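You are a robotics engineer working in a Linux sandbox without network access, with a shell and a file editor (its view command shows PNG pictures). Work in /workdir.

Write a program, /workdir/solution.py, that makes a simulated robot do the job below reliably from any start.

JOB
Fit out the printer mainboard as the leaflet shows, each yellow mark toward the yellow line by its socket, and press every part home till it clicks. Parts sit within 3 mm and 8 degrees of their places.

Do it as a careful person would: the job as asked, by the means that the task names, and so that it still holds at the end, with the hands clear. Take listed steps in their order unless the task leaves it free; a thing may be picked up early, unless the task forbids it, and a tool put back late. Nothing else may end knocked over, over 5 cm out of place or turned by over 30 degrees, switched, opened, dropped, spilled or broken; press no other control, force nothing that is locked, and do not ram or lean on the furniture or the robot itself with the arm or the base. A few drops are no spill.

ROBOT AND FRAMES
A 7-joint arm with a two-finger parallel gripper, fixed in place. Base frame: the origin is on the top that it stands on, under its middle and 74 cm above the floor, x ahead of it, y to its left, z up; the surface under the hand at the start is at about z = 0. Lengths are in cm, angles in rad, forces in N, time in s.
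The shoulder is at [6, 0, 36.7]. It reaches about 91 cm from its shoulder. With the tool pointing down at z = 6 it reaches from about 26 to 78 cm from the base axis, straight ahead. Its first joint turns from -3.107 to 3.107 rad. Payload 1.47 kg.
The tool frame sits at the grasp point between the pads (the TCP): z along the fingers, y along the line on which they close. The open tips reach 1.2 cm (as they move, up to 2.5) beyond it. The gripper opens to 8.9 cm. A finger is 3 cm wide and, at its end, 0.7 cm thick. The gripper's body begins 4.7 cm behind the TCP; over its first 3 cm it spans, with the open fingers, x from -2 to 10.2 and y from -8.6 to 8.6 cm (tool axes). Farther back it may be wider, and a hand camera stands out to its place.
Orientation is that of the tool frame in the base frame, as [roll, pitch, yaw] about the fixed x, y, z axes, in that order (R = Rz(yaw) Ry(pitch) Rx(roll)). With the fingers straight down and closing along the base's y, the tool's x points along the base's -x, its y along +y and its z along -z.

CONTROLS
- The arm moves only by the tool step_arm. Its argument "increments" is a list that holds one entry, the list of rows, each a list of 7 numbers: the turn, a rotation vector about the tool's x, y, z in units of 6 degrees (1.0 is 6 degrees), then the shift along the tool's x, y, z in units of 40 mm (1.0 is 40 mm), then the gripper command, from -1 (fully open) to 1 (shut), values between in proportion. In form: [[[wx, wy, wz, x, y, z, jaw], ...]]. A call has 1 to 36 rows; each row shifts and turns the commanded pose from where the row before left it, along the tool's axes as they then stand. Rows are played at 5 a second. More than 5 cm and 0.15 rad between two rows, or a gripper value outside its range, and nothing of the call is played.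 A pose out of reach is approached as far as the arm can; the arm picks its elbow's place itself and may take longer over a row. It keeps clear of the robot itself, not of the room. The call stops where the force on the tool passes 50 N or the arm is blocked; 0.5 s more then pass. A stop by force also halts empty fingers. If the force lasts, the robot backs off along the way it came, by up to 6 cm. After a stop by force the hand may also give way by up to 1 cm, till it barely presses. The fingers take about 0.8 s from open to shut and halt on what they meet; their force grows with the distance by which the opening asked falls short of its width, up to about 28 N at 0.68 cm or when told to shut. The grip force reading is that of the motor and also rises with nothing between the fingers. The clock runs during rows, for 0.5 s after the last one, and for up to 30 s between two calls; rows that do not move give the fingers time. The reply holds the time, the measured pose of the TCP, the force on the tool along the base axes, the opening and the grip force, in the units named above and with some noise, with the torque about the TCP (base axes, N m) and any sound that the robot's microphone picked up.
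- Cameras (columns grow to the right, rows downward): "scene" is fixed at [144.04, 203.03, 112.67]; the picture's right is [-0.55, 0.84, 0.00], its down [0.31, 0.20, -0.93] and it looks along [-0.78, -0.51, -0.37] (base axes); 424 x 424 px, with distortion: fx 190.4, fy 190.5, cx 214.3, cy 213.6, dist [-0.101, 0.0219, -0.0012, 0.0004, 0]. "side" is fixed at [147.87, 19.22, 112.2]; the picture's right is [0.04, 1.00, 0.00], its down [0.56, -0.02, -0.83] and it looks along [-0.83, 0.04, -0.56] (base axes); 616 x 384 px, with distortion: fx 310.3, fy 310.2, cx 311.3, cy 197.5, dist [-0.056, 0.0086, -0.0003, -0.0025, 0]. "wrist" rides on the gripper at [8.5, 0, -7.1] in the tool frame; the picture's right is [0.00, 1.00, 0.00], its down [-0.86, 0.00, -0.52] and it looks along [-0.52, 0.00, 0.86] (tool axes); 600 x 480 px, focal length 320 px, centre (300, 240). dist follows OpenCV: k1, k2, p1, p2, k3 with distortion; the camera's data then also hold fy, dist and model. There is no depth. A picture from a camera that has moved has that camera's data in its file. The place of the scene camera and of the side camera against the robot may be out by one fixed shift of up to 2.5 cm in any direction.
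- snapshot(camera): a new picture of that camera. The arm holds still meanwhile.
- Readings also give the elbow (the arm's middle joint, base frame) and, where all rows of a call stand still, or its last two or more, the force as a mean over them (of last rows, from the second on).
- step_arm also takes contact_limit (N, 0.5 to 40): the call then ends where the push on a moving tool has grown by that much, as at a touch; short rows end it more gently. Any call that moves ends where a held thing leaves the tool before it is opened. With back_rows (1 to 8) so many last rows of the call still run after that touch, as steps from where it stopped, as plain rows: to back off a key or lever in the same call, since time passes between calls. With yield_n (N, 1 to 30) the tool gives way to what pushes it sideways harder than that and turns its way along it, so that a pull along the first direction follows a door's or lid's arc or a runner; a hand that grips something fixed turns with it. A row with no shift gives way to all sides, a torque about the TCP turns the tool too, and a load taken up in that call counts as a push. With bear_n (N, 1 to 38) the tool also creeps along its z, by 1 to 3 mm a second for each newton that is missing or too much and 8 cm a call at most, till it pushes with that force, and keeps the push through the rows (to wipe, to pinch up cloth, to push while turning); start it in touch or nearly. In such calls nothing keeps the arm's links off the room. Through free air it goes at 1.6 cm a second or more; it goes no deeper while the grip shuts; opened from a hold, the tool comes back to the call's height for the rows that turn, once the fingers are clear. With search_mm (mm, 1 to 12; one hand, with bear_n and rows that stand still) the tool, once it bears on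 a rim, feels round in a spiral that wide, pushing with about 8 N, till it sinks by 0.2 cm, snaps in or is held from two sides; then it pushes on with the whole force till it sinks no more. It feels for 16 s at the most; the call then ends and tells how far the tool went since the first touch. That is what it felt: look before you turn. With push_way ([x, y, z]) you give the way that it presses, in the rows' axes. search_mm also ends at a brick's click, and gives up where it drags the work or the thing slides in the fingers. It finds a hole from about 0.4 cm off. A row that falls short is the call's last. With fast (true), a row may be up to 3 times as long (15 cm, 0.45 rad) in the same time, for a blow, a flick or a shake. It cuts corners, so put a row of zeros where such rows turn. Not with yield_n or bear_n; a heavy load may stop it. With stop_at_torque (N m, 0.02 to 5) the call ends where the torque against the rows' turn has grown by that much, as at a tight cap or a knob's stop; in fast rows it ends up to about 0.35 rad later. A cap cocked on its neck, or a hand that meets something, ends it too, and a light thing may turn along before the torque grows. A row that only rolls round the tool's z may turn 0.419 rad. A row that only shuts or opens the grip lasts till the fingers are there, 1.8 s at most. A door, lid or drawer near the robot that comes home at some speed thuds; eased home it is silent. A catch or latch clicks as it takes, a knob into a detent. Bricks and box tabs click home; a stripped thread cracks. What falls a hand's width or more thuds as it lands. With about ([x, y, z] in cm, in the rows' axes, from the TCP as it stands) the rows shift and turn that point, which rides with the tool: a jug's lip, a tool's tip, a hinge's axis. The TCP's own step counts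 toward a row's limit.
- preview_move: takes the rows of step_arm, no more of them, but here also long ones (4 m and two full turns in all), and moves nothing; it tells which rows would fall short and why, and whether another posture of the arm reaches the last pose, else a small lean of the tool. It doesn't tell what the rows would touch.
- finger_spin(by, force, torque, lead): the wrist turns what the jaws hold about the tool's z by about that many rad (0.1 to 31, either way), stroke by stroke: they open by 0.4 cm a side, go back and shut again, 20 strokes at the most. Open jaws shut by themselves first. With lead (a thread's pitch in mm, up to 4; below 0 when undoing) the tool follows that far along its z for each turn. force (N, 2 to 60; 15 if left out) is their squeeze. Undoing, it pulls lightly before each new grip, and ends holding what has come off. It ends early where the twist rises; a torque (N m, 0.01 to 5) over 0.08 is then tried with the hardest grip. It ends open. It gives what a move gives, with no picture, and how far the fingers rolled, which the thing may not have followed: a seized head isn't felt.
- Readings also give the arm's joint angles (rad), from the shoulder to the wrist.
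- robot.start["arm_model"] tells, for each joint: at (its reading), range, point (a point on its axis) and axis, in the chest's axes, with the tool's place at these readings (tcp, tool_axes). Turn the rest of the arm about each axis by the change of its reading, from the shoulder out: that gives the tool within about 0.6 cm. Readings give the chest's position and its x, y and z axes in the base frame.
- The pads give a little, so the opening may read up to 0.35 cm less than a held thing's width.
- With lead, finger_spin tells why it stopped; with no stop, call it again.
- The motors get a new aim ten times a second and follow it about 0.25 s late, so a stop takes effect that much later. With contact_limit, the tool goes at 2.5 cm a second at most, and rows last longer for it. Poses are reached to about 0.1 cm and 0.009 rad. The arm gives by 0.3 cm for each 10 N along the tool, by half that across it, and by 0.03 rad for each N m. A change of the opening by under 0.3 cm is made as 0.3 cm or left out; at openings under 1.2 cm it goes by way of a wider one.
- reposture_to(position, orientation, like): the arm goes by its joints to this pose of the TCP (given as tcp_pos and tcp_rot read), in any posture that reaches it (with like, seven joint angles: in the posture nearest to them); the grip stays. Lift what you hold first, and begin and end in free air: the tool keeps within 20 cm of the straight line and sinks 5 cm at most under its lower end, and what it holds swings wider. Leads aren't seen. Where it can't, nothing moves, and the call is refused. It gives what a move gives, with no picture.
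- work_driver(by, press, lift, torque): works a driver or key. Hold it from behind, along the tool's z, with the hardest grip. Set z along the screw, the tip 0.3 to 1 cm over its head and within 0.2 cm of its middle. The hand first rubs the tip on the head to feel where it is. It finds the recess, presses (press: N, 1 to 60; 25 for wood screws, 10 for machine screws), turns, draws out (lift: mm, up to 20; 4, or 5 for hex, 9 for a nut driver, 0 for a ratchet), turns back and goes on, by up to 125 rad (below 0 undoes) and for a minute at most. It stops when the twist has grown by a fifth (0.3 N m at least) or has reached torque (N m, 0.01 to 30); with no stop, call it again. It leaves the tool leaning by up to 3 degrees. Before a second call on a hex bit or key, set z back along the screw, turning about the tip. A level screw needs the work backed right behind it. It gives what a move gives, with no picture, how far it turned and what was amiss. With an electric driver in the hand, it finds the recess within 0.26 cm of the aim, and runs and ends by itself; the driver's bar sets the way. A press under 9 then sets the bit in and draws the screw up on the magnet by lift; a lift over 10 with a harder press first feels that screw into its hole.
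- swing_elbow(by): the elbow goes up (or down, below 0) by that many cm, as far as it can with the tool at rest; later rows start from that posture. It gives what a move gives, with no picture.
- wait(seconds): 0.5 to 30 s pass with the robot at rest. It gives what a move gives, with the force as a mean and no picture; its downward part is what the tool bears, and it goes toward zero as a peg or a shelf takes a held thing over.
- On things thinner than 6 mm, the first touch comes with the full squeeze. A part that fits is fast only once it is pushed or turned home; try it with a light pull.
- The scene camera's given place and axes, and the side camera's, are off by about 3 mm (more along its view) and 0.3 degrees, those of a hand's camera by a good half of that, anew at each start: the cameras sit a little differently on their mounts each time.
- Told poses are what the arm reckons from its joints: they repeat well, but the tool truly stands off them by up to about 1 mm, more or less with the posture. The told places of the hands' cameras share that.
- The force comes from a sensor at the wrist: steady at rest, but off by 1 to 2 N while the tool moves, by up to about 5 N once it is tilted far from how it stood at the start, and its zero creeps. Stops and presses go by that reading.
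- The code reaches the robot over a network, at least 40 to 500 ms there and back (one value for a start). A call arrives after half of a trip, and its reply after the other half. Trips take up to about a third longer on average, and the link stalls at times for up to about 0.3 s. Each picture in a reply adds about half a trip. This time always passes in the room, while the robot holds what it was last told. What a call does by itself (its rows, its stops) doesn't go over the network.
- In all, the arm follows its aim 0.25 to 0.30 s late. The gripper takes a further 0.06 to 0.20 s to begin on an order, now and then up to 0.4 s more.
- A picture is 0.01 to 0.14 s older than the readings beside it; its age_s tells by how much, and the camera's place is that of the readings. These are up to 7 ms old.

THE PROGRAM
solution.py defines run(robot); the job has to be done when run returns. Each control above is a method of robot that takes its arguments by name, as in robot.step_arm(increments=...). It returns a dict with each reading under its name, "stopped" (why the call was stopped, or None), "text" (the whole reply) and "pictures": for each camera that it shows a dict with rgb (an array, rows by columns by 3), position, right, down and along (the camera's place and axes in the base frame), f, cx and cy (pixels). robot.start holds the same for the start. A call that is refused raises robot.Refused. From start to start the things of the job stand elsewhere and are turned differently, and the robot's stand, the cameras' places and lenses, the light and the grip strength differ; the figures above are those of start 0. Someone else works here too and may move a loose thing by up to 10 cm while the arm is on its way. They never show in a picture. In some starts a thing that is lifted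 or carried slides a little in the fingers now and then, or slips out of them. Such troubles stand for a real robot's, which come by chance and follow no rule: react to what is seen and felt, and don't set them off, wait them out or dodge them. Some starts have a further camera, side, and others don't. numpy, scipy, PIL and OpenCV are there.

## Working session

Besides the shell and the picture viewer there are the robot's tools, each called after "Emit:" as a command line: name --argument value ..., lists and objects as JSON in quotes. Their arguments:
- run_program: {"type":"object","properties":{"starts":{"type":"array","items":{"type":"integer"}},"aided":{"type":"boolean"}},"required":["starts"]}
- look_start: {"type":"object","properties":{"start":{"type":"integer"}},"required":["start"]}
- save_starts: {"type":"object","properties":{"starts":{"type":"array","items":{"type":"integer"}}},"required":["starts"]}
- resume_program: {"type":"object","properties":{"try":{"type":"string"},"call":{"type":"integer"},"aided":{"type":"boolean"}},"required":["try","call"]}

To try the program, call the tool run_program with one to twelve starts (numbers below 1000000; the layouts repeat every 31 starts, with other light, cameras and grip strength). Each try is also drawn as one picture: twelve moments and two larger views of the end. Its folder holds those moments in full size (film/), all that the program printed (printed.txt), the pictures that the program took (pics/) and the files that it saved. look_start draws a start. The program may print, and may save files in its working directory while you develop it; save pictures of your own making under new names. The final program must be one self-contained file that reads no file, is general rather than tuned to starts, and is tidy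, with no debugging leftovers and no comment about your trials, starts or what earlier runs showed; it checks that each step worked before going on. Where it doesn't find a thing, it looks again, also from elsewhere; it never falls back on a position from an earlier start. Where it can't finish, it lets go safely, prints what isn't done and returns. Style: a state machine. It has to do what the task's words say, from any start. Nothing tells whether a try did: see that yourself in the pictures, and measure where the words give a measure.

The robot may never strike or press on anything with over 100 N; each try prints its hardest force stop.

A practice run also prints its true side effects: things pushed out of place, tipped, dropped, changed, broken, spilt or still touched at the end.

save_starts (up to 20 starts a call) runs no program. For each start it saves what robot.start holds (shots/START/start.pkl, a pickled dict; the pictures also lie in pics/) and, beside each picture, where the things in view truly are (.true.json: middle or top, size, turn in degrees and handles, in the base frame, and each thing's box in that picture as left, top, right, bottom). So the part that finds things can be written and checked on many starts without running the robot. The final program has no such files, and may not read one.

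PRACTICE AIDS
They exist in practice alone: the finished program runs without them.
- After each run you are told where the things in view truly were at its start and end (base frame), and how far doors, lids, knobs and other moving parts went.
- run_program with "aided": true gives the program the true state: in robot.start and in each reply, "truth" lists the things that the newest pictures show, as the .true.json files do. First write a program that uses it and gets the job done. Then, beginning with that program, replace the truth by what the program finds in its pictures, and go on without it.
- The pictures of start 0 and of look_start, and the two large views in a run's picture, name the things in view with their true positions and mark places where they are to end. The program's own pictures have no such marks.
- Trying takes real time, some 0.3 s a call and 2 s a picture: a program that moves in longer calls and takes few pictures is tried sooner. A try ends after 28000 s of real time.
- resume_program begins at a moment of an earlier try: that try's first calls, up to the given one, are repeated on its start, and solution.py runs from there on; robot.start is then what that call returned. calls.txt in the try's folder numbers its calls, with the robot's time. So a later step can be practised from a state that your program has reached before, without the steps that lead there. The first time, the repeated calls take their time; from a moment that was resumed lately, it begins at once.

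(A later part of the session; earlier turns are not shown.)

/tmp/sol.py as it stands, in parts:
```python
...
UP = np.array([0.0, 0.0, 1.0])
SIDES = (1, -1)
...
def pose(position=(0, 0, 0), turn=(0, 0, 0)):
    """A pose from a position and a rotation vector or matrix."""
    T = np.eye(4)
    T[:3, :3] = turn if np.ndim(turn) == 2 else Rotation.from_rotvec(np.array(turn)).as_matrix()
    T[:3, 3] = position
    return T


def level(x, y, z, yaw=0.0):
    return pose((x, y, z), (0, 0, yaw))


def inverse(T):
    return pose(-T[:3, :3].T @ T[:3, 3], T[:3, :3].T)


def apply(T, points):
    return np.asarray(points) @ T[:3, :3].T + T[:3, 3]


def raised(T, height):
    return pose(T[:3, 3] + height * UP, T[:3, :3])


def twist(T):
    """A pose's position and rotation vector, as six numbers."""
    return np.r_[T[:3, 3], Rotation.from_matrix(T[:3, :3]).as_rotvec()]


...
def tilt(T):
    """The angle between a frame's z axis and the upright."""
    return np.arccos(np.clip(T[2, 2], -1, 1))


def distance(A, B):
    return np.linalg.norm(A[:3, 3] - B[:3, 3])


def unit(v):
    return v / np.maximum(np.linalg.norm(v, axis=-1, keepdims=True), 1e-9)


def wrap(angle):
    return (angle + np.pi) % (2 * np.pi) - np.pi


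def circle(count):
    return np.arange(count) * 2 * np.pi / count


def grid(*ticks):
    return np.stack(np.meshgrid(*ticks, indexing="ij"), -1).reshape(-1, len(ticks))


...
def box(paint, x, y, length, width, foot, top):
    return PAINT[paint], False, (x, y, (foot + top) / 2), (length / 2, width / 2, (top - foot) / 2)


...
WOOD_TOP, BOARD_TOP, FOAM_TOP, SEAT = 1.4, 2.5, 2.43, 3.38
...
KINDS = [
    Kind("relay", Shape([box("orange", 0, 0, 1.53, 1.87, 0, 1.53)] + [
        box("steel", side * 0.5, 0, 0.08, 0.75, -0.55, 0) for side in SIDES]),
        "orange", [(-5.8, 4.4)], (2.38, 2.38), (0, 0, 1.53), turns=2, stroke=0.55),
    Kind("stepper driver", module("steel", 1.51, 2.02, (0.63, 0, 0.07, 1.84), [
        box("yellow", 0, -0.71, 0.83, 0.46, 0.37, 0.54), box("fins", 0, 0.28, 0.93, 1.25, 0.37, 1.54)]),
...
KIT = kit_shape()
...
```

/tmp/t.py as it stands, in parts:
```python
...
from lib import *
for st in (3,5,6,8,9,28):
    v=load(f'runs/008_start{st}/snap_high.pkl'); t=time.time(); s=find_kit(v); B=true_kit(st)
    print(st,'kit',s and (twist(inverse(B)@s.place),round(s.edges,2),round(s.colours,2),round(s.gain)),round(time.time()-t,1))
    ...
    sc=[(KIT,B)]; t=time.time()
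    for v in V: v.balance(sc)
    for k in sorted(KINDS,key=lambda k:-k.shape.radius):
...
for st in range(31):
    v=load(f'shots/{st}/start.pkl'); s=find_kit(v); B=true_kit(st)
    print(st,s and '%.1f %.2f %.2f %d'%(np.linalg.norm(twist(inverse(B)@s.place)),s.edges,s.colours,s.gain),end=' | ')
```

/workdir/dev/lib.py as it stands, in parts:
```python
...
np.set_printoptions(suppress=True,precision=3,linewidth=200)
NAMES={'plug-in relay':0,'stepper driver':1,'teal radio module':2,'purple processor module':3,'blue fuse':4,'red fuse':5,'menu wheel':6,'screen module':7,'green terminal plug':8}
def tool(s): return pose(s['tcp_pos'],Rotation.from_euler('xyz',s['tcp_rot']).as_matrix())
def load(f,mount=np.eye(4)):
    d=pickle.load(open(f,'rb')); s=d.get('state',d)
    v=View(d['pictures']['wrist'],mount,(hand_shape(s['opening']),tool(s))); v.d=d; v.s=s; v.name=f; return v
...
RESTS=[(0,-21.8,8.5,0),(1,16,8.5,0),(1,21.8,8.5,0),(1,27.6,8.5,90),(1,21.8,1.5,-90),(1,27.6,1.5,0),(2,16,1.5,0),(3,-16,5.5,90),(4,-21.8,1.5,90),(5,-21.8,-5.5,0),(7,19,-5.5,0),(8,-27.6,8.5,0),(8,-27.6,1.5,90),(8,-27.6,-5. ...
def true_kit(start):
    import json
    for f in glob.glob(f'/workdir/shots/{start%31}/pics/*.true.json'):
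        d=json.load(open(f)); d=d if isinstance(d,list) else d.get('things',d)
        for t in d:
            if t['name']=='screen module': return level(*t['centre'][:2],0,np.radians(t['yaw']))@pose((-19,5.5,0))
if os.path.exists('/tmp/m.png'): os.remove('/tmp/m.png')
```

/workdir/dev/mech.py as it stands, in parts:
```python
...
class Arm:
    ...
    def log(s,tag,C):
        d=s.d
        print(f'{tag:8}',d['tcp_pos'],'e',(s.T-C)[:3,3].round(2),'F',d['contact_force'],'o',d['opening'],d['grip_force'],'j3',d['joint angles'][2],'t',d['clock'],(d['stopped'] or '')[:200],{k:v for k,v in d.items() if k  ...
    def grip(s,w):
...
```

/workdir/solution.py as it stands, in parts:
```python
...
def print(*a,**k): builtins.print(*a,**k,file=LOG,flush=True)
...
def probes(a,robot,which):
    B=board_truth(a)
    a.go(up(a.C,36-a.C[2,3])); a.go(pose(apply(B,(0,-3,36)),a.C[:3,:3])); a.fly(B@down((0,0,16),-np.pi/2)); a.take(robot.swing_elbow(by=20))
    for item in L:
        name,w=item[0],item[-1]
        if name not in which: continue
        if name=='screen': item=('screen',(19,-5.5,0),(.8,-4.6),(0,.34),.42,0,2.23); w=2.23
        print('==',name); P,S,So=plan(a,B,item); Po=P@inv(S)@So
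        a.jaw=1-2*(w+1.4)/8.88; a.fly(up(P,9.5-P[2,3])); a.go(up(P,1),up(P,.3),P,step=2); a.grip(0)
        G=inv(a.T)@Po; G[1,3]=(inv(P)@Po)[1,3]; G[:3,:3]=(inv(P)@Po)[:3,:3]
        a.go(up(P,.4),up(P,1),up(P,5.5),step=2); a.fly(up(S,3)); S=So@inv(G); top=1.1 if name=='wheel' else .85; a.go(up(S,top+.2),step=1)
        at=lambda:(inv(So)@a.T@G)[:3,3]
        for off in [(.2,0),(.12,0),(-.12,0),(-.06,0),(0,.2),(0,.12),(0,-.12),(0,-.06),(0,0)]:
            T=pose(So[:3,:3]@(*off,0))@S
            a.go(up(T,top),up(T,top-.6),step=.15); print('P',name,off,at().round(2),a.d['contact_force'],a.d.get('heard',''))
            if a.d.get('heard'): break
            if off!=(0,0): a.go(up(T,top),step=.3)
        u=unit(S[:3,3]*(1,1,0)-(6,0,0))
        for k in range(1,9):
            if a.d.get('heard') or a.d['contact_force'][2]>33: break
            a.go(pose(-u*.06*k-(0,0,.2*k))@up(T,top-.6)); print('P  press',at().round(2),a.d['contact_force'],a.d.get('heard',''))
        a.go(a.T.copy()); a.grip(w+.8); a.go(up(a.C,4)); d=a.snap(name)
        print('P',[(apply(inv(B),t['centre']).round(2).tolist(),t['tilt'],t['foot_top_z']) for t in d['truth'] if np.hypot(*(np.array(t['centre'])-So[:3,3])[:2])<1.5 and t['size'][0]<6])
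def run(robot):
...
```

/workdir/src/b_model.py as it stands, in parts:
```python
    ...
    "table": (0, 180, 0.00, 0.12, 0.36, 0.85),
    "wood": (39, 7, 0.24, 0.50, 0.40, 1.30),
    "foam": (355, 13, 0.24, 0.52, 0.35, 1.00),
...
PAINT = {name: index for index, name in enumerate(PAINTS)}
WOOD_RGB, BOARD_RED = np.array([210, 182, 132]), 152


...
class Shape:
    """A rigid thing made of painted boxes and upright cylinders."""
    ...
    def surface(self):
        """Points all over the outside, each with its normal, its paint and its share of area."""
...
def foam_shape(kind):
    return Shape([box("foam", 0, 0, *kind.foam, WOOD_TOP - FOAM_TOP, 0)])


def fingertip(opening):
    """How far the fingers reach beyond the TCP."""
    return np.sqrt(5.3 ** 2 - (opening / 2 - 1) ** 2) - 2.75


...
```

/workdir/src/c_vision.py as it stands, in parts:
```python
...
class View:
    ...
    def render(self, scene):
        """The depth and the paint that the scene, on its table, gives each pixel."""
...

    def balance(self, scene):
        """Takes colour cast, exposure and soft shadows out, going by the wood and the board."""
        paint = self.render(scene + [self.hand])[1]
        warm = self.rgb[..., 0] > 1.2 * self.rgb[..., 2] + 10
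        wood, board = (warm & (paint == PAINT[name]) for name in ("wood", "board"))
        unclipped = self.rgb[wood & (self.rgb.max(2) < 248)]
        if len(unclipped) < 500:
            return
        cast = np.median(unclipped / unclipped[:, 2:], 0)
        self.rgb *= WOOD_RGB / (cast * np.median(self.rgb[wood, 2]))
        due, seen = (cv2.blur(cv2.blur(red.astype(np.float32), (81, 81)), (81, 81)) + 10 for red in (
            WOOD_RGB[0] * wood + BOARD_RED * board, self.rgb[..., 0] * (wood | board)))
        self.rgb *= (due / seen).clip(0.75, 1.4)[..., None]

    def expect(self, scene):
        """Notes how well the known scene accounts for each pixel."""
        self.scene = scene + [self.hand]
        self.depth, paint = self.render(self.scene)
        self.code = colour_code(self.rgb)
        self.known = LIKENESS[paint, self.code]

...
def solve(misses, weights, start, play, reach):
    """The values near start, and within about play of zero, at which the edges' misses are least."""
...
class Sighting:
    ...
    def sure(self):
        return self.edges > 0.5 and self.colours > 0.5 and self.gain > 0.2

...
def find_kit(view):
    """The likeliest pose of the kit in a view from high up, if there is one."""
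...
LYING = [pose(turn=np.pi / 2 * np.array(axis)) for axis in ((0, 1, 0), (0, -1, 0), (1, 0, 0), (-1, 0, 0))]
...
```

```bash
cd /workdir; python3 - <<'E'
s=open('src/c_vision.py').read()
a=s.index('    def balance('); b=s.index('    def expect(')
s=s[:a]+'''    def greying(self):
        """The gains for red, green and blue that make the table top a middle grey."""
        rgb = self.rgb[::4, ::4].reshape(-1, 3)
        gains = np.ones(3)
        for most in (0.3, 0.15, 0.1):
            grey = (np.ptp(rgb * gains, axis=1) < most * rgb.max(1)) & (rgb.min(1) > 70) & (rgb.max(1) < 252)
            if grey.any():
                gains = TABLE_RGB / np.median(rgb[grey], 0)
        return gains

    def balance(self, scene):
        """Takes exposure and soft shadows out, going by the wood and the board."""
        paint = self.render(scene + [self.hand])[1]
        red, blue = self.rgb[..., 0], self.rgb[..., 2]
        wood, board = ((red > 1.2 * blue + 10) & (paint == PAINT[name]) for name in ("wood", "board"))
        due, seen = WOOD_RED * wood + BOARD_RED * board, red * (wood | board)
        overall = (due.mean() + 0.5) / (seen.mean() + 0.5)
        due, seen = (cv2.blur(cv2.blur(image.astype(np.float32), (81, 81)), (81, 81)) + 10
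                     for image in (due, overall * seen))
        self.rgb *= overall * (due / seen).clip(0.75, 1.4)[..., None]

'''+s[b:]
open('src/c_vision.py','w').write(s)
s=open('src/b_model.py').read()
s=s.replace('WOOD_RGB, BOARD_RED = np.array([210, 182, 132]), 152\n','TABLE_RGB, WOOD_RED, BOARD_RED = np.array([160, 160, 157]), 207, 152\n').replace('"wood": (39, 7, 0.24','"wood": (42, 11, 0.22')
open('src/b_model.py','w').write(s)
s=open('dev/lib.py').read()
s=s.replace('''            if t['name']=='screen module': return level(*t['centre'][:2],0,np.radians(t['yaw']))@pose((-19,5.5,0))
''','''            if t['name']=='screen module': return level(*t['centre'][:2],0,np.radians(t['yaw']))@pose((-19,5.5,0))
            if t['name']=='plug-in relay': return level(*t['centre'][:2],0,np.radians(t['yaw']))@pose((21.8,-8.5,0))
''')
open('dev/lib.py','w').write(s)
s=open('/tmp/t.py').read()
s=s.replace("t=time.time(); s=find_kit(v)","g=v.greying(); v.rgb*=g; t=time.time(); s=find_kit(v)").replace("for v in V: v.balance(sc)","for v in V: v.rgb*=g; v.balance(sc)").replace("start.pkl'); s=","start.pkl'); v.rgb*=v.greying(); s=").replace("(3,5,6,8,9,28)","(6,9,28)").replace("s and '%.1f","s and B is not None and '%.1f")
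open('/tmp/t.py','w').write(s)
E
python3 /tmp/t.py
```

```text
6 kit (array([ 0.274, -0.221,  0.011, -0.   , -0.   , -0.   ]), np.float64(0.9), np.float32(0.85), 799) 1.9
  screen 0.99/0.88;  proces 0.91/0.64;  radio  0.85/0.68;  steppe 0.99/0.83 0.97/0.81 0.96/0.78 0.98/0.81 0.92/0.76;  relay 1.00/0.76;  termin 0.97/0.73 0.94/0.61 0.99/0.69;  blue f 0.95/0.71;  red fu 0.96/0.92;11
9 kit (array([ 0.058, -0.677, -0.228, -0.001, -0.   , -0.002]), np.float64(0.91), np.float32(0.58), 378) 1.4
  screen 1.00/0.84;  proces 0.92/0.62;  radio  0.77/0.56;  steppe 0.87/0.64 0.96/0.59 0.92/0.54 0.80/0.55;  relay 0.95/0.54;  termin 0.98/0.69 0.82/0.61 0.86/0.62;  blue f;  red fu 0.95/0.70;11
28 kit (array([-0.056,  0.015,  0.003,  0.001, -0.001,  0.003]), np.float64(0.9), np.float32(0.81), 897) 1.2
  screen 0.98/0.84;  proces 0.89/0.69;  radio  0.81/0.70;  steppe 0.95/0.82 0.90/0.81 0.97/0.82 0.93/0.78 0.93/0.79;  relay 0.98/0.89;  termin 0.98/0.72 0.96/0.62 0.95/0.70;  blue f 0.91/0.68;  red fu 0.94/0.93;9
0 0.2 0.89 0.81 874 | 1 0.5 0.85 0.79 293 | 2 0.4 0.91 0.84 749 | 3 0.5 0.92 0.77 697 | 4 0.4 0.88 0.78 702 | 5 0.1 0.87 0.80 887 | 6 0.3 0.93 0.86 667 | 7 0.4 0.96 0.82 840 | 8 0.2 0.85 0.81 515 | 9 0.2 0.88 0.47 111 | 10 0.2 0.93 0.83 603 | 11 0.2 0.81 0.76 562 | 12 0.2 0.91 0.81 817 | 13 0.3 0.81 0.83 579 | 14 0.3 0.87 0.76 637 | 15 0.3 0.85 0.83 527 | 16 0.1 0.85 0.86 727 | 17 0.3 0.89 0.77 527 | 18 0.3 0.91 0.88 523 | 19 0.1 0.90 0.81 653 | 20 0.6 0.86 0.70 544 | 21 0.4 0.86 0.85 711 | 22 0.4 0.90 0.82 922 | 23 0.2 0.94 0.81 771 | 24 False | 25 0.3 0.91 0.82 643 | 26 0.3 0.94 0.77 642 | 27 0.3 0.89 0.84 803 | 28 0.2 0.92 0.81 697 | 29 0.4 0.93 0.82 847 | 30 0.3 0.89 0.82 865 | 
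```

```bash
cd /workdir; sed -i 's/return self.edges > 0.5 and self.colours > 0.5 and self.gain > 0.2/return self.edges > 0.6 and self.colours > 0.3 and self.gain > 0.2/' src/c_vision.py
cat > src/d_arm.py <<'E'
# ---------------------------------------------------------------- the arm

class Blocked(Exception):
    """The arm did not get to where it was sent."""


class Slipped(Exception):
    """The held part has left the fingers."""


class KitMoved(Exception):
    """The kit is no longer where it was last seen."""


def pointing_down(position, yaw):
    """The tool pointing straight down, with its x axis, the camera's side, at that yaw."""
    return level(*position, yaw) @ pose(turn=(np.pi, 0, 0))


class Kinematics:
    """The arm's chain of joints."""

    def __init__(self, start):
        model = start["arm_model"]
        chest = pose(start["chest position"], np.transpose(start["chest axes"]))
        self.zero, self.limits = np.array(model["at"]), np.array(model["range"])
        self.pivots, self.axes = apply(chest, model["point"]), unit(model["axis"] @ chest[:3, :3].T)
        self.tool = chest @ pose(model["tcp"], Rotation.from_matrix(np.transpose(model["tool_axes"])).as_matrix())
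        self.shoulder = self.pivots[1]

    def azimuth(self, point):
        return np.arctan2(point[1] - self.shoulder[1], point[0] - self.shoulder[0])

    def inward(self, point):
        return unit((self.shoulder - point) * (1, 1, 0))

    def forward(self, joints):
        """The tool's pose, and the joints' pivots and axes."""
        T, pivots, axes = np.eye(4), [], []
        turns = Rotation.from_rotvec(self.axes * (joints - self.zero)[:, None]).as_matrix()
        for pivot, axis, R in zip(self.pivots, self.axes, turns):
            pivots.append(apply(T, pivot))
            axes.append(T[:3, :3] @ axis)
            T = T @ pose(pivot - R @ pivot, R)
        return T @ self.tool, np.array(pivots), np.array(axes)

    def posture(self, target):
        """Joint angles, elbow up, that give the tool this pose with room to spare; else None."""
        bearing = self.azimuth(apply(target, (0, 0, -20)))
        roll = wrap(bearing - np.arctan2(target[0, 1], -target[1, 1]))
        joints = np.array([bearing, 0, 0, 2.0, 0, 1.14, roll])
        ease = np.array([1, 1, 0.3, 1, 1, 1, 1])
        for _ in range(40):
            tool, pivots, axes = self.forward(joints)
            error = np.r_[(target[:3, 3] - tool[:3, 3]) / 30, twist(target @ inverse(tool))[3:]]
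            slopes = np.vstack([np.cross(axes, tool[:3, 3] - pivots).T / 30, axes.T])
            if np.linalg.norm(error) < 1e-3:
                joints[6] = wrap(joints[6])
                roomy = min((joints - self.limits[:, 0]).min(), (self.limits[:, 1] - joints).min()) > 0.12
                return joints if roomy and np.linalg.svd(slopes)[1][-1] > 0.07 else None
            slopes *= ease
            step = ease * (slopes.T @ np.linalg.solve(slopes @ slopes.T + 2e-3 * np.eye(6), error))
            joints += step / max(1, np.abs(step).max() / 0.3)
        return None

    def underside(self, joints):
        """Points under and beside the forearm and the wrist."""
        pivots = self.forward(joints)[1]
        spine = np.vstack([np.linspace(pivots[3], pivots[5], 6), pivots[6]])
        ring = [(4.5 * np.cos(a), 4.5 * np.sin(a), -4) for a in circle(8)] + [(0, 0, -6)]
        return (spine[:, None] + ring).reshape(-1, 3)


class Arm:
    """Moves the robot and keeps its readings. aim is the commanded pose, tool the measured one."""

    def __init__(self, robot):
        self.robot = robot
        self.jaw, self.held_width, self.clicked = -1.0, None, False
        self.read(robot.start)
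        self.aim = self.tool

    def read(self, reply):
        self.tool = pose(reply["tcp_pos"], Rotation.from_euler("xyz", reply["tcp_rot"]).as_matrix())
        self.joints, self.force = np.array(reply["joint angles"]), np.array(reply["contact_force"])
        self.opening = reply["opening"]
        self.clicked |= "snap" in str(reply.get("heard"))

    def call(self, control, target, pressing=False, **arguments):
        """Runs a control that leads to target; tells whether it ran to its end."""
        try:
            reply = control(**arguments)
        except self.robot.Refused as refusal:
            raise Blocked(str(refusal)) from refusal
        self.read(reply)
        lag = twist(inverse(target) @ self.tool)
        if reply["stopped"] or any("out of reach" in name for name in reply):
            self.aim = self.tool
        elif pressing:
            self.aim = target
        else:
            share = 1 if np.linalg.norm(lag[:3]) > 0.25 else 0.3
            self.aim = target @ pose(share * lag[:3], share * lag[3:])
        if self.held_width and (self.opening < 0.6 * self.held_width or "left" in str(reply["stopped"])):
            self.held_width = None
            raise Slipped
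        return not reply["stopped"] and (pressing or np.linalg.norm(lag[:3]) < 0.6)

    def glide(self, *targets, stride=3.0, **options):
        """Goes through poses on straight lines, stride cm a row; tells whether it got there."""
        rows, reached = [], [self.aim]
        for target in targets:
            start = reached[-1]
            shift, turn = np.split(twist(inverse(start) @ target), 2)
            count = int(max(np.linalg.norm(shift) / stride, np.linalg.norm(turn) / 0.14)) + 1
            for share in np.arange(1, count + 1) / count:
                reached.append(start @ pose(share * shift, share * turn))
                step = twist(inverse(reached[-2]) @ reached[-1])
                rows.append([*(step[3:] / np.radians(6)).tolist(), *(step[:3] / 4).tolist(), self.jaw])
        if len(rows) > 36:
            return (self.call(self.robot.step_arm, reached[36], increments=[rows[:36]], **options)
                    and self.glide(*reached[37:], stride=stride, **options))
        return self.call(self.robot.step_arm, reached[-1], increments=[rows], **options)

    def go(self, *targets, **options):
        if not self.glide(*targets, **options):
            raise Blocked("a move fell short")

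    def swing(self, target, joints):
        """Goes to a pose by the joints."""
        angles = Rotation.from_matrix(target[:3, :3]).as_euler("xyz")
        if not self.call(self.robot.reposture_to, target, position=target[:3, 3].tolist(),
                         orientation=angles.tolist(), like=joints.tolist()):
            raise Blocked("a swing fell short")

    def set_opening(self, opening, wait=True):
        self.jaw, self.held_width = float(np.clip(1 - opening / 4.44, -1, 1)), None
        if wait:
            self.call(self.robot.step_arm, self.aim, pressing=True, increments=[[[0.0] * 6 + [self.jaw]]])


E
cat > src/e_plan.py <<'E'
# ---------------------------------------------------------------- planning a grasp

class Terrain:
    """How high things stand at each spot of the table."""

    CELL, CORNER, SIZE = 0.1, np.array([-30, -90]), (1900, 1400)
    LEAFLET_SPACE = Shape([box("table", 0, 28 + 0.36 * z, 66, 30 - 0.72 * z, 0, z + 2) for z in range(0, 27, 2)])
    ROBOT_STAND = Shape([box("black", 0, 4, 27, 34, 0, 10), box("steel", 6, 0, 14, 14, 0, 44),
                         box("black", -10, 17, 8, 8, 0, 120)])

    def __init__(self, scene, kit):
        scene = scene + [(self.LEAFLET_SPACE, kit), (self.ROBOT_STAND, np.eye(4))]
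        self.fine = np.zeros(self.SIZE, np.float32)
        for corners in sorted(np.vstack([apply(T, shape.corners) for shape, T in scene]), key=lambda c: c[:, 2].max()):
            hull = cv2.convexHull(((corners[:, :2] - self.CORNER) / self.CELL * 16).astype(np.int32))
            cv2.fillConvexPoly(self.fine, hull, corners[:, 2].max(), shift=4)
        self.coarse = cv2.dilate(self.fine, np.ones((21, 21)))

    def height(self, points, coarse=False):
        x, y = np.moveaxis(np.rint((points[..., :2] - self.CORNER) / self.CELL).astype(int), -1, 0)
        return (self.coarse if coarse else self.fine)[y.clip(0, self.SIZE[0] - 1), x.clip(0, self.SIZE[1] - 1)]

    def clearance(self, points, coarse=False):
        """The least height of a set of points over what lies under them."""
        return (points[..., 2] - self.height(points, coarse)).min(-1)


# A finger's outside: across it, out from its pad and back from its tip. Then the hand behind it.
FINGER = np.vstack([grid(np.linspace(-1.5, 1.5, 9), (0, 0.37, 0.75), [0]),
                    grid((-1.5, 1.5), (0, 0.45, 0.9), (-0.35, -0.7, -1.1)),
                    grid((-1.5, 1.5), (0, 0.6, 1.15), (-1.6, -2.2, -3)),
                    grid(np.linspace(-1, 1, 5), [1.15], [-1.6])])
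KNUCKLE = np.vstack([grid((-1, 1), [1], [-4]), grid((-1, 1), [3], [-5.5])])
HAND = np.vstack([grid(np.arange(-2, 10.1, 2), np.arange(-4, 4.1, 2), [-4.7]),
                  grid((-2, 0, 2), (-7, -6, 6, 7), [-4.7]),
                  grid((-4, 4), (-4, -2, 0, 2, 4), (-7.7, -10, -12, -15))])


def both_fingers(points, openings):
    """Points of a finger for both sides in the tool frame, at one opening or several."""
    openings = np.asarray(openings, float)
    shift = np.stack([0 * openings, openings / 2, fingertip(openings)], -1)
    points = points + shift[..., None, :]
    return np.concatenate([points, points * (1, -1, 1)], -2)


# The tool's attitudes in a part's frame: closing along one of its axes, leaning about that axis.
ATTITUDES = np.array([
    (pose(turn=closing) @ pose(turn=(np.pi, 0, 0)) @ pose(turn=(0, lean, 0)))[:3, :3]
    for closing in [(0, 0, yaw) for yaw in circle(4)] + [(side * np.pi / 2, 0, 0) for side in SIDES]
    for lean in circle(48)])


@lru_cache(None)
def holds(kind, attitude):
    """The ways to hold a part in one attitude: TCP positions along the tool's axes, widths, costs."""
    R = ATTITUDES[attitude]
    points, normals, paints, areas = kind.shape.surface
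    (x, y, z), facing = (points @ R).T, normals @ R[:, 1]
    areas = areas * (paints != PAINT["gold"])
    middle = np.multiply(kind.crown, (1, 1, 0.5)) @ R[:, 0]
    tips = np.arange(z.min() + 0.2, z.max() + 0.3, 0.06)[:, None]
    found = []
    for aside in np.arange(-2, 2.1, 0.2):
        off = np.abs(x - middle - aside)
        between, touched = (off < 1.6) & (z < tips + 0.06), (off < 1.5) & (z < tips)
        faces = [np.where(between, side * y, -9).max(1, keepdims=True) for side in SIDES]
        area = np.min([(touched & (side * facing > 0.95) & (side * y > face - 0.07)) @ areas
                       for side, face in zip(SIDES, faces)], 0)
        width = (faces[0] + faces[1]).clip(0, 7)
        cost = 0.6 / np.sqrt(area + 1e-6) + 0.15 * abs(aside)
        found.append(np.column_stack([middle + aside + 0 * tips, (faces[0] - faces[1]) / 2,
                                      tips - fingertip(width), width, cost])[area > 0.1])
    found = np.vstack(found)
    return found[:, :3], found[:, 3], found[:, 4]


@dataclass
class Goal:
    """A pose to bring a part to, in the kit's frame."""
    place: np.ndarray
    what: str               # "socket", "foam" or "flat"
    cost: float = 0.0


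@dataclass
class Move:
    """One grasp that takes a part to a goal."""
    goal: Goal
    spin: np.ndarray        # which of its like-looking turns the part is taken to have
    grasp: np.ndarray       # the tool in the part's frame
    width: float
    gaps: tuple             # how much wider the fingers open to take it and to let it go
    fall: float             # how far over the goal it has to be let go
    cost: float


class Planner:
    """Finds a grasp that the arm reaches, and that has room, both at a part and at its goal."""

    STEEPEST = np.radians(63)
    FALL = {"socket": -0.2, "foam": 0.2, "flat": 0.5}

    def __init__(self, kinematics, terrain, kit, kind, shunned):
        self.kinematics, self.terrain, self.kit, self.kind = kinematics, terrain, kit, kind
        self.shunned = shunned
        self.strains = {}

    def strain(self, tool):
        """How awkward a tool pose, and the way down to it, is for the arm; inf if out of reach."""
        key = (*tool[:3, 3].round(0), *tool[:3, :3].round(2).flat)
        if key not in self.strains:
            self.strains[key] = np.inf
            low = self.kinematics.posture(tool)
            high = None if low is None else self.kinematics.posture(raised(tool, 8))
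            if (high is not None and np.abs(high - low).max() < 1
                    and self.terrain.clearance(self.kinematics.underside(low)) > 1):
                self.strains[key] = 0.02 * low[6] ** 2 + 0.05 * low[4] ** 2 + 0.3 * low[2] ** 2
        return self.strains[key] + sum(0.5 for other in self.shunned if distance(tool, other) < 2
                                       and np.abs(tool[:3, :3] - other[:3, :3]).max() < 0.1)

    def room(self, frame, positions, openings):
        """The hand's clearance for several holds of a part; frame has the tool's axes."""
        fingers = apply(frame, positions[:, None] + both_fingers(FINGER, openings))
        bulk = np.concatenate([positions[:, None] + both_fingers(KNUCKLE, openings), positions[:, None] + HAND], 1)
        return np.minimum(self.terrain.clearance(fingers), self.terrain.clearance(apply(frame, bulk), True) - 0.6)

    def best_hold(self, source, spin, goal, attitude):
        ends = [T @ pose(turn=ATTITUDES[attitude]) for T in (source @ spin, self.kit @ goal.place)]
        rough = pose(self.kind.shape.centre @ ATTITUDES[attitude] - 2.3 * UP)
        strain = 0.0
        for end in ends:
            strain += self.strain(end @ rough)
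            if strain == np.inf:
                return None
        positions, widths, costs = holds(self.kind, attitude)
        if not len(costs):
            return None
        gaps = []
        for end, least in zip(ends, (0.04, -self.FALL[goal.what])):
            shut, narrow, wide = (self.room(end, positions, widths + gap) for gap in (0, 0.7, 1.5))
            narrow = np.minimum(shut, narrow)
            gaps.append(np.where(wide > least, 1.2, 0.6))
            costs = costs + np.where(narrow > least, 0.3 * (wide <= least), np.inf) + (0.2 - narrow).clip(0)
        falls = (0.05 - narrow).clip(0)
        k = (costs + falls).argmin()
        return Move(goal, spin, pose(turn=ATTITUDES[attitude]) @ pose(positions[k]), widths[k],
                    (gaps[0][k], min(gaps[1][k], 0.9)), falls[k], costs[k] + falls[k] + strain)

    def plan(self, place, goals):
        """The cheapest move of a part from its place on the kit to one of the goals, or None."""
        source, options, best = self.kit @ place, [], None
        for spin, goal in product([level(0, 0, 0, yaw) for yaw in circle(self.kind.turns)], goals):
            take, put = (T[2, :3] @ ATTITUDES for T in (source @ spin, self.kit @ goal.place))
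            leans = np.arccos(-np.clip([take[:, 2], put[:, 2]], -1, 1))
            costs = goal.cost + (leans ** 2 + 0.3 * leans).sum(0) + take[:, 1] ** 2 + put[:, 1] ** 2
            suits = (leans[0] < self.STEEPEST) & (leans[1] < (0.42 if goal.what == "socket" else self.STEEPEST))
            suits[48:] &= self.kind.turns <= 2
            options += [(costs[attitude], spin, goal, attitude) for attitude in np.flatnonzero(suits)]
        for cost, spin, goal, attitude in sorted(options, key=lambda option: option[0]):
            if best and cost + 0.5 > best.cost:
                break
            move = self.best_hold(source, spin, goal, attitude)
            if move and move.cost + cost < (best.cost if best else np.inf):
                move.cost += cost
                best = move
        return best

    def flat_goals(self, place, attitudes):
        """Poses on the clearest spots of the wood, or where the part lies, if that is clear."""
        spots = np.vstack([place[:3, 3], grid(np.arange(-28.0, 29), np.arange(-7.0, 7), [0])])
        radii = np.arange(0, 5.1, 0.25)
        rings = np.array([[(r * np.cos(a), r * np.sin(a), 0) for a in circle(24)] for r in radii])
        heights = self.terrain.height(apply(self.kit, spots[:, None, None] + rings))
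        even = (np.abs(heights - heights[:, :1]) < 0.15).all(2)
        clear = radii[even.cumprod(1).sum(1) - 1]
        goals, chosen = [], []
        for k in np.argsort(-clear, kind="stable"):
            if clear[k] < self.kind.shape.radius + 0.5 or len(chosen) == 3:
                break
            if all(np.linalg.norm(spots[k] - other) > 6 for other in chosen):
                chosen.append(spots[k])
                floor = WOOD_TOP if heights[k, 0, 0] > 0.7 else 0.0
                for yaw, attitude in product(circle(12), attitudes):
                    T = level(*spots[k, :2], 0, yaw) @ attitude @ pose(-self.kind.shape.centre)
                    T = raised(T, floor - apply(T, self.kind.shape.surface[0])[:, 2].min())
                    goals.append(Goal(T, "flat", 0.1 * (5 - clear[k]) + 0.005 * distance(T, place)))
        return goals

    def next_move(self, part):
        """Straight to the socket if it can be done; else stands the part up, or lays it out for that."""
        spins = [level(0, 0, 0, yaw) for yaw in circle(self.kind.turns)]
        move = self.plan(part.place, [Goal(part.socket @ spin, "socket") for spin in spins])
        if move:
            return move
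        if self.kind.stands:
            standing = self.flat_goals(part.place, [np.eye(4)])
        else:
            standing = [Goal(foam @ level(0, 0, 0, yaw), "foam") for foam in part.foams for yaw in circle(2)]
        move = self.plan(part.place, standing)
        if move:
            return move
        lying = self.flat_goals(part.place, LYING[:1] if self.kind.turns > 2 else LYING)
        for _ in range(8):
            move = self.plan(part.place, lying)
            if not move or self.plan(move.goal.place, standing):
                return move
            lying = [goal for goal in lying if goal is not move.goal]
        return None


E
cat > /tmp/t.py <<'E'
import sys; sys.path.insert(0,'dev')
from lib import *
import types,json
d=pickle.load(open('shots/0/start.pkl','rb')); K=Kinematics(d)
err=[]
for f in glob.glob('runs/008_start5/snap_*rest.pkl'):
    s=pickle.load(open(f,'rb'))['state']; err.append(twist(inverse(K.forward(np.array(s['joint angles']))[0])@tool(s)))
print(np.abs(err).max(0))
for r in (19,21,23,66,68,70,71,72): print(r,K.posture(pointing_down((6+r,0,5.4),0)))
def wheel(st):
    for f in glob.glob(f'shots/{st}/pics/*.true.json'):
        for t in json.load(open(f)):
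            if t['name']=='menu wheel': return t
for st in (28,5,3,0):
    B=true_kit(st); w=wheel(st); n={}
    P=[]
    for k,x,y,a in RESTS+[(6,*apply(inverse(B),w['centre'])[:2],0)]:
        i=n[k]=n.get(k,-1)+1; T=level(x,y,FOAM_TOP if k!=6 else w['foot_top_z'][0],np.radians(a))
        P.append(types.SimpleNamespace(kind=KINDS[k],place=T,foams=[T] if k!=6 else [],socket=level(*KINDS[k].sockets[i],KINDS[k].seat)))
    P.sort(key=lambda p:KINDS.index(p.kind))
    for p in P:
        sc=[(KIT,B)]+[(q.kind.shape,B@q.place) for q in P if q is not p]+[(foam_shape(q.kind),B@f) for q in P for f in q.foams]
        if p.kind.turns>2: p.place=p.place@pose((0,0,1.52),(np.pi,0,0))
        for i in range(4):
            t=time.time(); m=Planner(K,Terrain(sc,B),B,p.kind,[]).next_move(p)
            if not m: print(st,p.kind.name,'NONE'); break
            a,b=B@p.place@m.spin@m.grasp,B@m.goal.place@m.grasp
            if st==28 or tilt(a)<3.1: print(st,p.kind.name[:8],m.goal.what,m.goal.place[:3,3].round(1),'close',m.grasp[:3,1].round(0),'tip',apply(m.grasp,(0,0,fingertip(m.width))).round(2),'lean %.0f %.0f w %.2f'%(*np.degrees(np.arcsin([a[2,0],b[2,0]])),m.width),np.array(m.gaps),'fall %.2f cost %.2f t %.1f'%(m.fall,m.cost,time.time()-t))
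            p.place=m.goal.place
            if m.goal.what=='socket': break
        p.place=p.socket
E
python3 /tmp/t.py
```

```text
[0.061 0.142 0.082 0.002 0.002 0.004]
19 None
21 None
23 None
66 [-0.001  1.029 -0.     1.278 -0.     0.835 -0.   ]
68 [-0.001  1.112 -0.     1.118 -0.     0.911 -0.   ]
70 [-0.001  1.219 -0.     0.917 -0.     1.005 -0.   ]
71 [-0.001  1.294 -0.     0.776 -0.     1.072 -0.   ]
72 NoneTraceback (most recent call last):
  File "/tmp/t.py", line 15, in <module>
    B=true_kit(st); w=wheel(st); n={}
                      ~~~~~^^^^
  File "/tmp/t.py", line 13, in wheel
    if t['name']=='menu wheel': return t
       ~^^^^^^^^
TypeError: string indices must be integers, not 'str'
```

```bash
cd /workdir; python3 - <<'E'
s=open('src/d_arm.py').read()
s=s.replace('''                roomy = min((joints - self.limits[:, 0]).min(), (self.limits[:, 1] - joints).min()) > 0.12
''','''                roomy = ((self.limits[:, 0] + self.SPARE < joints) & (joints < self.limits[:, 1] - self.SPARE)).all()
''').replace('''chain of joints."""
''','''chain of joints."""

    SPARE = np.array([0.1, 0.1, 0.1, 0.04, 0.1, 0.1, 0.12])
''')
open('src/d_arm.py','w').write(s)
E
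sed -i "s/for t in json.load(open(f)):/for t in json.load(open(f))['things']:/; s/(19,21,23,66,68,70,71,72)/(21,22,23,25)/" /tmp/t.py; timeout 500 python3 /tmp/t.py
```

```text
(no output)
```

```bash
cd /workdir; timeout 100 python3 -u /tmp/t.py
```

```text
[0.061 0.142 0.082 0.002 0.002 0.004]
21 [-0.002  0.144  0.     3.106 -0.    -0.108 -0.001]
22 [-0.002  0.153  0.     3.075 -0.    -0.087 -0.001]
23 [-0.002  0.163  0.     3.045 -0.    -0.066 -0.001]
25 [-0.001  0.186  0.     2.982  0.    -0.027 -0.001]
28 relay socket [-5.8  4.4  3.4] close [0. 1. 0.] tip [0.   0.   0.25] lean 0 0 w 1.87 [1.2 0.9] fall 0.00 cost 0.44 t 0.2
28 stepper  socket [-2.4  4.6  3.4] close [0. 1. 0.] tip [0.   0.28 0.68] lean 0 0 w 1.25 [1.2 0.9] fall 0.00 cost 0.70 t 0.6
28 stepper  socket [0.4 4.6 3.4] close [0. 1. 0.] tip [0.   0.28 0.68] lean 0 0 w 1.25 [1.2 0.9] fall 0.00 cost 0.71 t 0.5
28 stepper  socket [3.2 4.6 3.4] close [ 1. -0.  0.] tip [0.   0.1  0.68] lean 0 0 w 0.93 [1.2 0.9] fall 0.00 cost 0.63 t 0.4
28 stepper  socket [6.  4.6 3.4] close [ 1. -0.  0.] tip [0.   0.1  0.68] lean 0 0 w 0.93 [1.2 0.9] fall 0.00 cost 0.65 t 0.5
28 stepper  socket [8.8 4.6 3.4] close [ 1. -0.  0.] tip [0.   0.1  0.68] lean 0 0 w 0.93 [1.2 0.9] fall 0.00 cost 0.58 t 0.1
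28 radio mo socket [7.4 0.  3.4] close [0. 1. 0.] tip [-0.1   0.    0.51] lean 0 0 w 1.01 [1.2 0.9] fall 0.00 cost 0.76 t 0.4
28 processo socket [0.2 0.  3.4] close [0. 1. 0.] tip [0.1  0.   0.48] lean 0 0 w 1.14 [1.2 0.9] fall 0.00 cost 0.62 t 0.6
28 blue fus socket [-5.8 -4.4  3.4] close [ 1. -0.  0.] tip [ 0.   -0.    0.32] lean 0 0 w 0.56 [1.2 0.9] fall 0.00 cost 0.47 t 0.1
28 red fuse socket [-5.8  0.   3.4] close [ 1. -0.  0.] tip [ 0.   -0.    0.32] lean 0 0 w 0.56 [1.2 0.9] fall 0.00 cost 0.49 t 0.1
28 menu whe flat [-16.4  -2.7   2.3] close [ 0. -1.  0.] tip [-0.49  0.    0.71] lean -30 60 w 1.80 [1.2 0.9] fall 0.00 cost 3.73 t 64.2
28 menu whe flat [-16.4  -2.7   1.4] close [ 0. -1.  0.] tip [ 0.33 -0.    0.87] lean 52 -38 w 1.80 [1.2 0.9] fall 0.09 cost 3.83 t 26.4
```

```bash
cd /workdir; python3 - <<'E'
s=open('src/e_plan.py').read()
s=s.replace('box("steel", 6, 0, 14, 14, 0, 44)','box("steel", 6, 0, 11, 11, 0, 44)')
s=s.replace("cost = 0.6 / np.sqrt(area + 1e-6) + 0.15 * abs(aside)","cost = 0.6 / np.sqrt(area + 1e-6) + 0.15 * abs(aside) + 0.05 * (tips.max() - tips)")
a=s.index('    def best_hold('); b=s.index('    def flat_goals(')
s=s[:a]+'''    def rate(self, place, attitude, least):
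        """For each hold of a part at a place: its cost, the fingers' gap and the hand's clearance."""
        key = place.tobytes(), attitude, least
        if key not in self.ratings:
            frame = self.kit @ place @ pose(turn=ATTITUDES[attitude])
            strain = self.strain(frame @ pose(self.kind.shape.centre @ ATTITUDES[attitude] - 2.3 * UP))
            self.ratings[key] = None
            if strain < np.inf:
                positions, widths, _ = holds(self.kind, attitude)
                shut, narrow, wide = (self.room(frame, positions, widths + gap) for gap in (0, 0.7, 1.2))
                room = np.minimum(shut, narrow)
                if (room > least).any():
                    costs = np.where(room > least, strain + 0.2 * (wide <= least) + (0.2 - room).clip(0), np.inf)
                    self.ratings[key] = costs, np.where(wide > least, 1.0, 0.6), room
        return self.ratings[key]

    def plan(self, place, goals):
        """The cheapest move of a part from its place on the kit to one of the goals, or None."""
        options, best = [], None
        for spin, goal in product([level(0, 0, 0, yaw) for yaw in circle(self.kind.turns)], goals):
            rises = np.array([T[2, :3] @ ATTITUDES for T in (place @ spin, goal.place)])
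            leans = np.arccos(-rises[..., 2].clip(-1, 1))
            costs = goal.cost + (leans ** 2 + 0.3 * leans + rises[..., 1] ** 2).sum(0)
            suits = ((leans < 1.1) & (rises[..., 0] > -0.62) & (np.abs(rises[..., 1]) < 0.7)).all(0)
            suits &= (leans[1] < 0.42) | (goal.what != "socket")
            suits[48:] &= self.kind.turns <= 2
            options += [(costs[attitude], spin, goal, attitude) for attitude in np.flatnonzero(suits)]
        for cost, spin, goal, attitude in sorted(options, key=lambda option: option[0]):
            if best and cost + 0.5 > best.cost:
                break
            take = self.rate(place @ spin, attitude, 0.04)
            put = take and self.rate(goal.place, attitude, self.LEAST_ROOM[goal.what])
            if not put:
                continue
            positions, widths, costs = holds(self.kind, attitude)
            falls = (0.05 - put[2]).clip(0)
            costs = costs + cost + take[0] + put[0] + falls
            k = costs.argmin()
            if costs[k] < (best.cost if best else np.inf):
                grasp = pose(turn=ATTITUDES[attitude]) @ pose(positions[k])
                best = Move(goal, spin, grasp, widths[k], (take[1][k], put[1][k]), falls[k], costs[k])
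        return best

'''+s[b:]
s=s.replace('''    STEEPEST = np.radians(63)
    FALL = {"socket": -0.2, "foam": 0.2, "flat": 0.5}
''','''    LEAST_ROOM = {"socket": 0.2, "foam": -0.2, "flat": -0.5}
''').replace("self.strains = {}","self.strains, self.ratings = {}, {}")
open('src/e_plan.py','w').write(s)
E
timeout 300 python3 -u /tmp/t.py | tail -n +6
```

```text
28 relay socket [-5.8  4.4  3.4] close [ 1. -0.  0.] tip [ 0.   -0.    1.15] lean 0 0 w 1.53 [1. 1.] fall 0.00 cost 1.11 t 2.7
28 stepper  socket [-2.4  4.6  3.4] close [ 1. -0.  0.] tip [-0.    0.1   1.16] lean 0 0 w 0.93 [1. 1.] fall 0.00 cost 1.33 t 1.2
28 stepper  socket [0.4 4.6 3.4] close [ 1. -0.  0.] tip [-0.    0.1   1.16] lean 0 0 w 0.93 [1. 1.] fall 0.00 cost 1.33 t 0.8
28 stepper  socket [3.2 4.6 3.4] close [ 1. -0.  0.] tip [0.   0.1  0.44] lean 0 0 w 0.93 [1. 1.] fall 0.00 cost 1.34 t 0.8
28 stepper  socket [6.  4.6 3.4] close [ 1. -0.  0.] tip [0.   0.1  0.44] lean 0 0 w 0.93 [1. 1.] fall 0.00 cost 1.36 t 0.9
28 stepper  socket [8.8 4.6 3.4] close [ 1. -0.  0.] tip [0.   0.1  0.44] lean 0 0 w 0.93 [1. 1.] fall 0.00 cost 1.29 t 0.8
28 radio mo socket [7.4 0.  3.4] close [0. 1. 0.] tip [-0.1  -0.    0.21] lean 0 0 w 1.64 [1. 1.] fall 0.00 cost 1.23 t 0.9
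28 processo socket [0.2 0.  3.4] close [0. 1. 0.] tip [ 0.1  -0.    0.24] lean 0 0 w 1.78 [1. 1.] fall 0.00 cost 1.12 t 1.4
28 blue fus socket [-5.8 -4.4  3.4] close [ 1. -0.  0.] tip [ 0.   -0.    0.26] lean 0 0 w 0.56 [1. 1.] fall 0.00 cost 1.05 t 2.3
28 red fuse socket [-5.8  0.   3.4] close [ 1. -0.  0.] tip [ 0.   -0.    0.26] lean 0 0 w 0.56 [1. 1.] fall 0.00 cost 1.08 t 2.3
28 menu whe flat [-16.4  -2.7   2.3] close [ 0. -1.  0.] tip [-0.58  0.    0.56] lean -30 60 w 1.80 [1. 1.] fall 0.00 cost 602.41 t 3.0
28 menu whe flat [-16.4  -2.7   1.4] close [ 0. -1.  0.] tip [ 0.41 -0.    0.96] lean 52 -38 w 1.80 [1. 1.] fall 0.00 cost 602.34 t 1.8
28 menu whe socket [ 7.8 -4.4  3.2] close [ 0. -1.  0.] tip [-0.   -0.    0.24] lean 0 0 w 1.80 [1. 1.] fall 0.00 cost 1.79 t 4.8
28 screen m socket [ 0.8 -4.6  3.4] close [ 1. -0.  0.] tip [ 0.   -0.12 -0.43] lean -8 -8 w 5.37 [1. 1.] fall 0.00 cost 1.62 t 0.4
28 terminal socket [-9.4  4.4  3.4] close [ 1. -0.  0.] tip [ 0.   -0.    1.19] lean 0 0 w 1.18 [1. 1.] fall 0.00 cost 1.26 t 1.3
28 terminal socket [-9.4  0.   3.4] close [ 1. -0.  0.] tip [-0.   -0.    0.23] lean 0 0 w 1.19 [1. 1.] fall 0.00 cost 1.20 t 1.4
28 terminal socket [-9.4 -4.4  3.4] close [ 1. -0.  0.] tip [-0.   -0.    0.23] lean 0 0 w 1.19 [1. 1.] fall 0.00 cost 1.23 t 1.5
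5 stepper  socket [3.2 4.6 3.4] close [-1.  0.  0.] tip [-0.    0.08  0.59] lean 7 7 w 0.93 [1. 1.] fall 0.00 cost 1.68 t 0.5
5 stepper  socket [8.8 4.6 3.4] close [ 0. -1.  0.] tip [0.   0.28 0.76] lean 15 15 w 1.25 [1. 1.] fall 0.00 cost 2.40 t 0.4
5 menu whe flat [-16.   -2.8   2.3] close [ 0. -1.  0.] tip [-0.58  0.    0.56] lean -30 60 w 1.80 [1. 1.] fall 0.00 cost 602.42 t 3.2
5 menu whe flat [-16.   -2.8   1.4] close [ 0. -1.  0.] tip [0.08 0.   1.41] lean -30 60 w 1.80 [1. 1.] fall 0.00 cost 602.61 t 1.2
3 menu whe flat [-16.4  -2.7   2.3] close [ 0. -1.  0.] tip [-0.58  0.    0.56] lean -30 60 w 1.80 [1. 1.] fall 0.00 cost 602.44 t 2.7
3 menu whe flat [-16.4  -2.7   1.4] close [ 0. -1.  0.] tip [ 0.41 -0.    0.96] lean 52 -38 w 1.80 [1. 1.] fall 0.00 cost 602.31 t 1.8
3 terminal socket [-9.4  4.4  3.4] close [0. 1. 0.] tip [-0.06  0.    0.4 ] lean 7 7 w 1.46 [1. 1.] fall 0.00 cost 1.65 t 0.7
0 menu whe flat [-16.4  -2.7   2.3] close [ 0. -1.  0.] tip [-0.58  0.    0.56] lean -30 60 w 1.80 [1. 1.] fall 0.00 cost 602.40 t 2.7
0 menu whe flat [-16.4  -2.7   1.4] close [ 0. -1.  0.] tip [ 0.41 -0.    0.96] lean 52 -38 w 1.80 [1. 1.] fall 0.00 cost 602.31 t 1.7
0 terminal socket [-9.4  4.4  3.4] close [0. 1. 0.] tip [-0.09  0.    0.51] lean 15 15 w 1.46 [1. 1.] fall 0.00 cost 2.43 t 0.5
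0 terminal socket [-9.4  0.   3.4] close [ 1. -0.  0.] tip [-0.    0.06  0.37] lean 7 7 w 1.19 [1. 1.] fall 0.00 cost 1.80 t 0.7
```

```bash
cd /workdir; sed -i 's/0.05 \* (tips.max() - tips)/0.05 * (tips.max() - tips[:, 0])/' src/e_plan.py; timeout 300 python3 -u /tmp/t.py | tail -n +6 | cut -c1-150 | sed 's/socket \[[^]]*\]//; s/fall 0.00//'
```

```text
28 relay  close [0. 1. 0.] tip [0.   0.   0.25] lean 0 0 w 1.87 [1. 1.]  cost 0.49 t 0.2
28 stepper   close [0. 1. 0.] tip [0.   0.28 0.62] lean 0 0 w 1.25 [1. 1.]  cost 0.78 t 0.6
28 stepper   close [0. 1. 0.] tip [0.   0.28 0.62] lean 0 0 w 1.25 [1. 1.]  cost 0.79 t 0.5
28 stepper   close [ 1. -0.  0.] tip [0.   0.1  0.44] lean 0 0 w 0.93 [1. 1.]  cost 0.63 t 0.4
28 stepper   close [ 1. -0.  0.] tip [0.   0.1  0.44] lean 0 0 w 0.93 [1. 1.]  cost 0.66 t 0.5
28 stepper   close [ 1. -0.  0.] tip [0.   0.1  0.44] lean 0 0 w 0.93 [1. 1.]  cost 0.59 t 0.1
28 radio mo  close [0. 1. 0.] tip [-0.1   0.    0.51] lean 0 0 w 1.01 [1. 1.]  cost 0.82 t 0.6
28 processo  close [0. 1. 0.] tip [0.1  0.   0.48] lean 0 0 w 1.14 [1. 1.]  cost 0.68 t 0.6
28 blue fus  close [ 1. -0.  0.] tip [ 0.   -0.    0.26] lean 0 0 w 0.56 [1. 1.]  cost 0.53 t 0.3
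28 red fuse  close [ 1. -0.  0.] tip [ 0.   -0.    0.26] lean 0 0 w 0.56 [1. 1.]  cost 0.55 t 0.3
28 menu whe flat [-16.4  -2.7   2.3] close [ 0. -1.  0.] tip [-0.49  0.    0.71] lean -30 60 w 1.80 [1. 1.]  cost 3.81 t 3.1
28 menu whe flat [-16.4  -2.7   1.4] close [ 0. -1.  0.] tip [ 0.33 -0.    0.87] lean 52 -38 w 1.80 [1. 1.] fall 0.09 cost 3.92 t 1.9
28 menu whe  close [ 0. -1.  0.] tip [-0.   -0.    0.24] lean 0 0 w 1.80 [1. 1.]  cost 0.72 t 2.2
28 screen m  close [ 1. -0.  0.] tip [-0.    0.02  0.64] lean -8 -8 w 4.94 [1. 1.]  cost 0.95 t 0.3
28 terminal  close [0. 1. 0.] tip [0.   0.   0.23] lean 0 0 w 1.46 [1. 1.]  cost 0.52 t 0.2
28 terminal  close [ 1. -0.  0.] tip [-0.   -0.    0.23] lean 0 0 w 1.19 [1. 1.]  cost 0.48 t 0.1
28 terminal  close [0. 1. 0.] tip [0.   0.   0.23] lean 0 0 w 1.46 [1. 1.]  cost 0.51 t 0.2
5 stepper   close [-1.  0.  0.] tip [-0.    0.08  0.59] lean 7 7 w 0.93 [1. 1.]  cost 0.78 t 0.2
5 stepper   close [ 0. -1.  0.] tip [0.   0.28 0.76] lean 15 15 w 1.25 [1. 1.]  cost 1.11 t 0.4
5 menu whe flat [-16.   -2.8   2.3] close [ 0. -1.  0.] tip [-0.49  0.    0.71] lean -30 60 w 1.80 [1. 1.]  cost 3.83 t 3.2
5 menu whe flat [-16.   -2.8   1.4] close [ 0. -1.  0.] tip [ 0.08 -0.    1.17] lean -30 60 w 1.80 [1. 1.] fall 0.17 cost 4.15 t 1.4
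3 menu whe flat [-16.4  -2.7   2.3] close [ 0. -1.  0.] tip [-0.49  0.    0.71] lean -30 60 w 1.80 [1. 1.]  cost 3.84 t 2.6
3 menu whe flat [-16.4  -2.7   1.4] close [ 0. -1.  0.] tip [ 0.33 -0.    0.87] lean 52 -38 w 1.80 [1. 1.] fall 0.09 cost 3.90 t 1.8
3 terminal  close [ 1. -0.  0.] tip [-0.    0.06  0.37] lean 7 7 w 1.19 [1. 1.]  cost 0.66 t 0.3
0 menu whe flat [-16.4  -2.7   2.3] close [ 0. -1.  0.] tip [-0.49  0.    0.71] lean -30 60 w 1.80 [1. 1.]  cost 3.80 t 2.6
0 menu whe flat [-16.4  -2.7   1.4] close [ 0. -1.  0.] tip [ 0.33 -0.    0.87] lean 52 -38 w 1.80 [1. 1.] fall 0.09 cost 3.89 t 1.8
0 terminal  close [0. 1. 0.] tip [-0.09  0.    0.51] lean 15 15 w 1.46 [1. 1.]  cost 0.90 t 0.2
0 terminal  close [ 1. -0.  0.] tip [-0.    0.06  0.37] lean 7 7 w 1.19 [1. 1.]  cost 0.65 t 0.3
```

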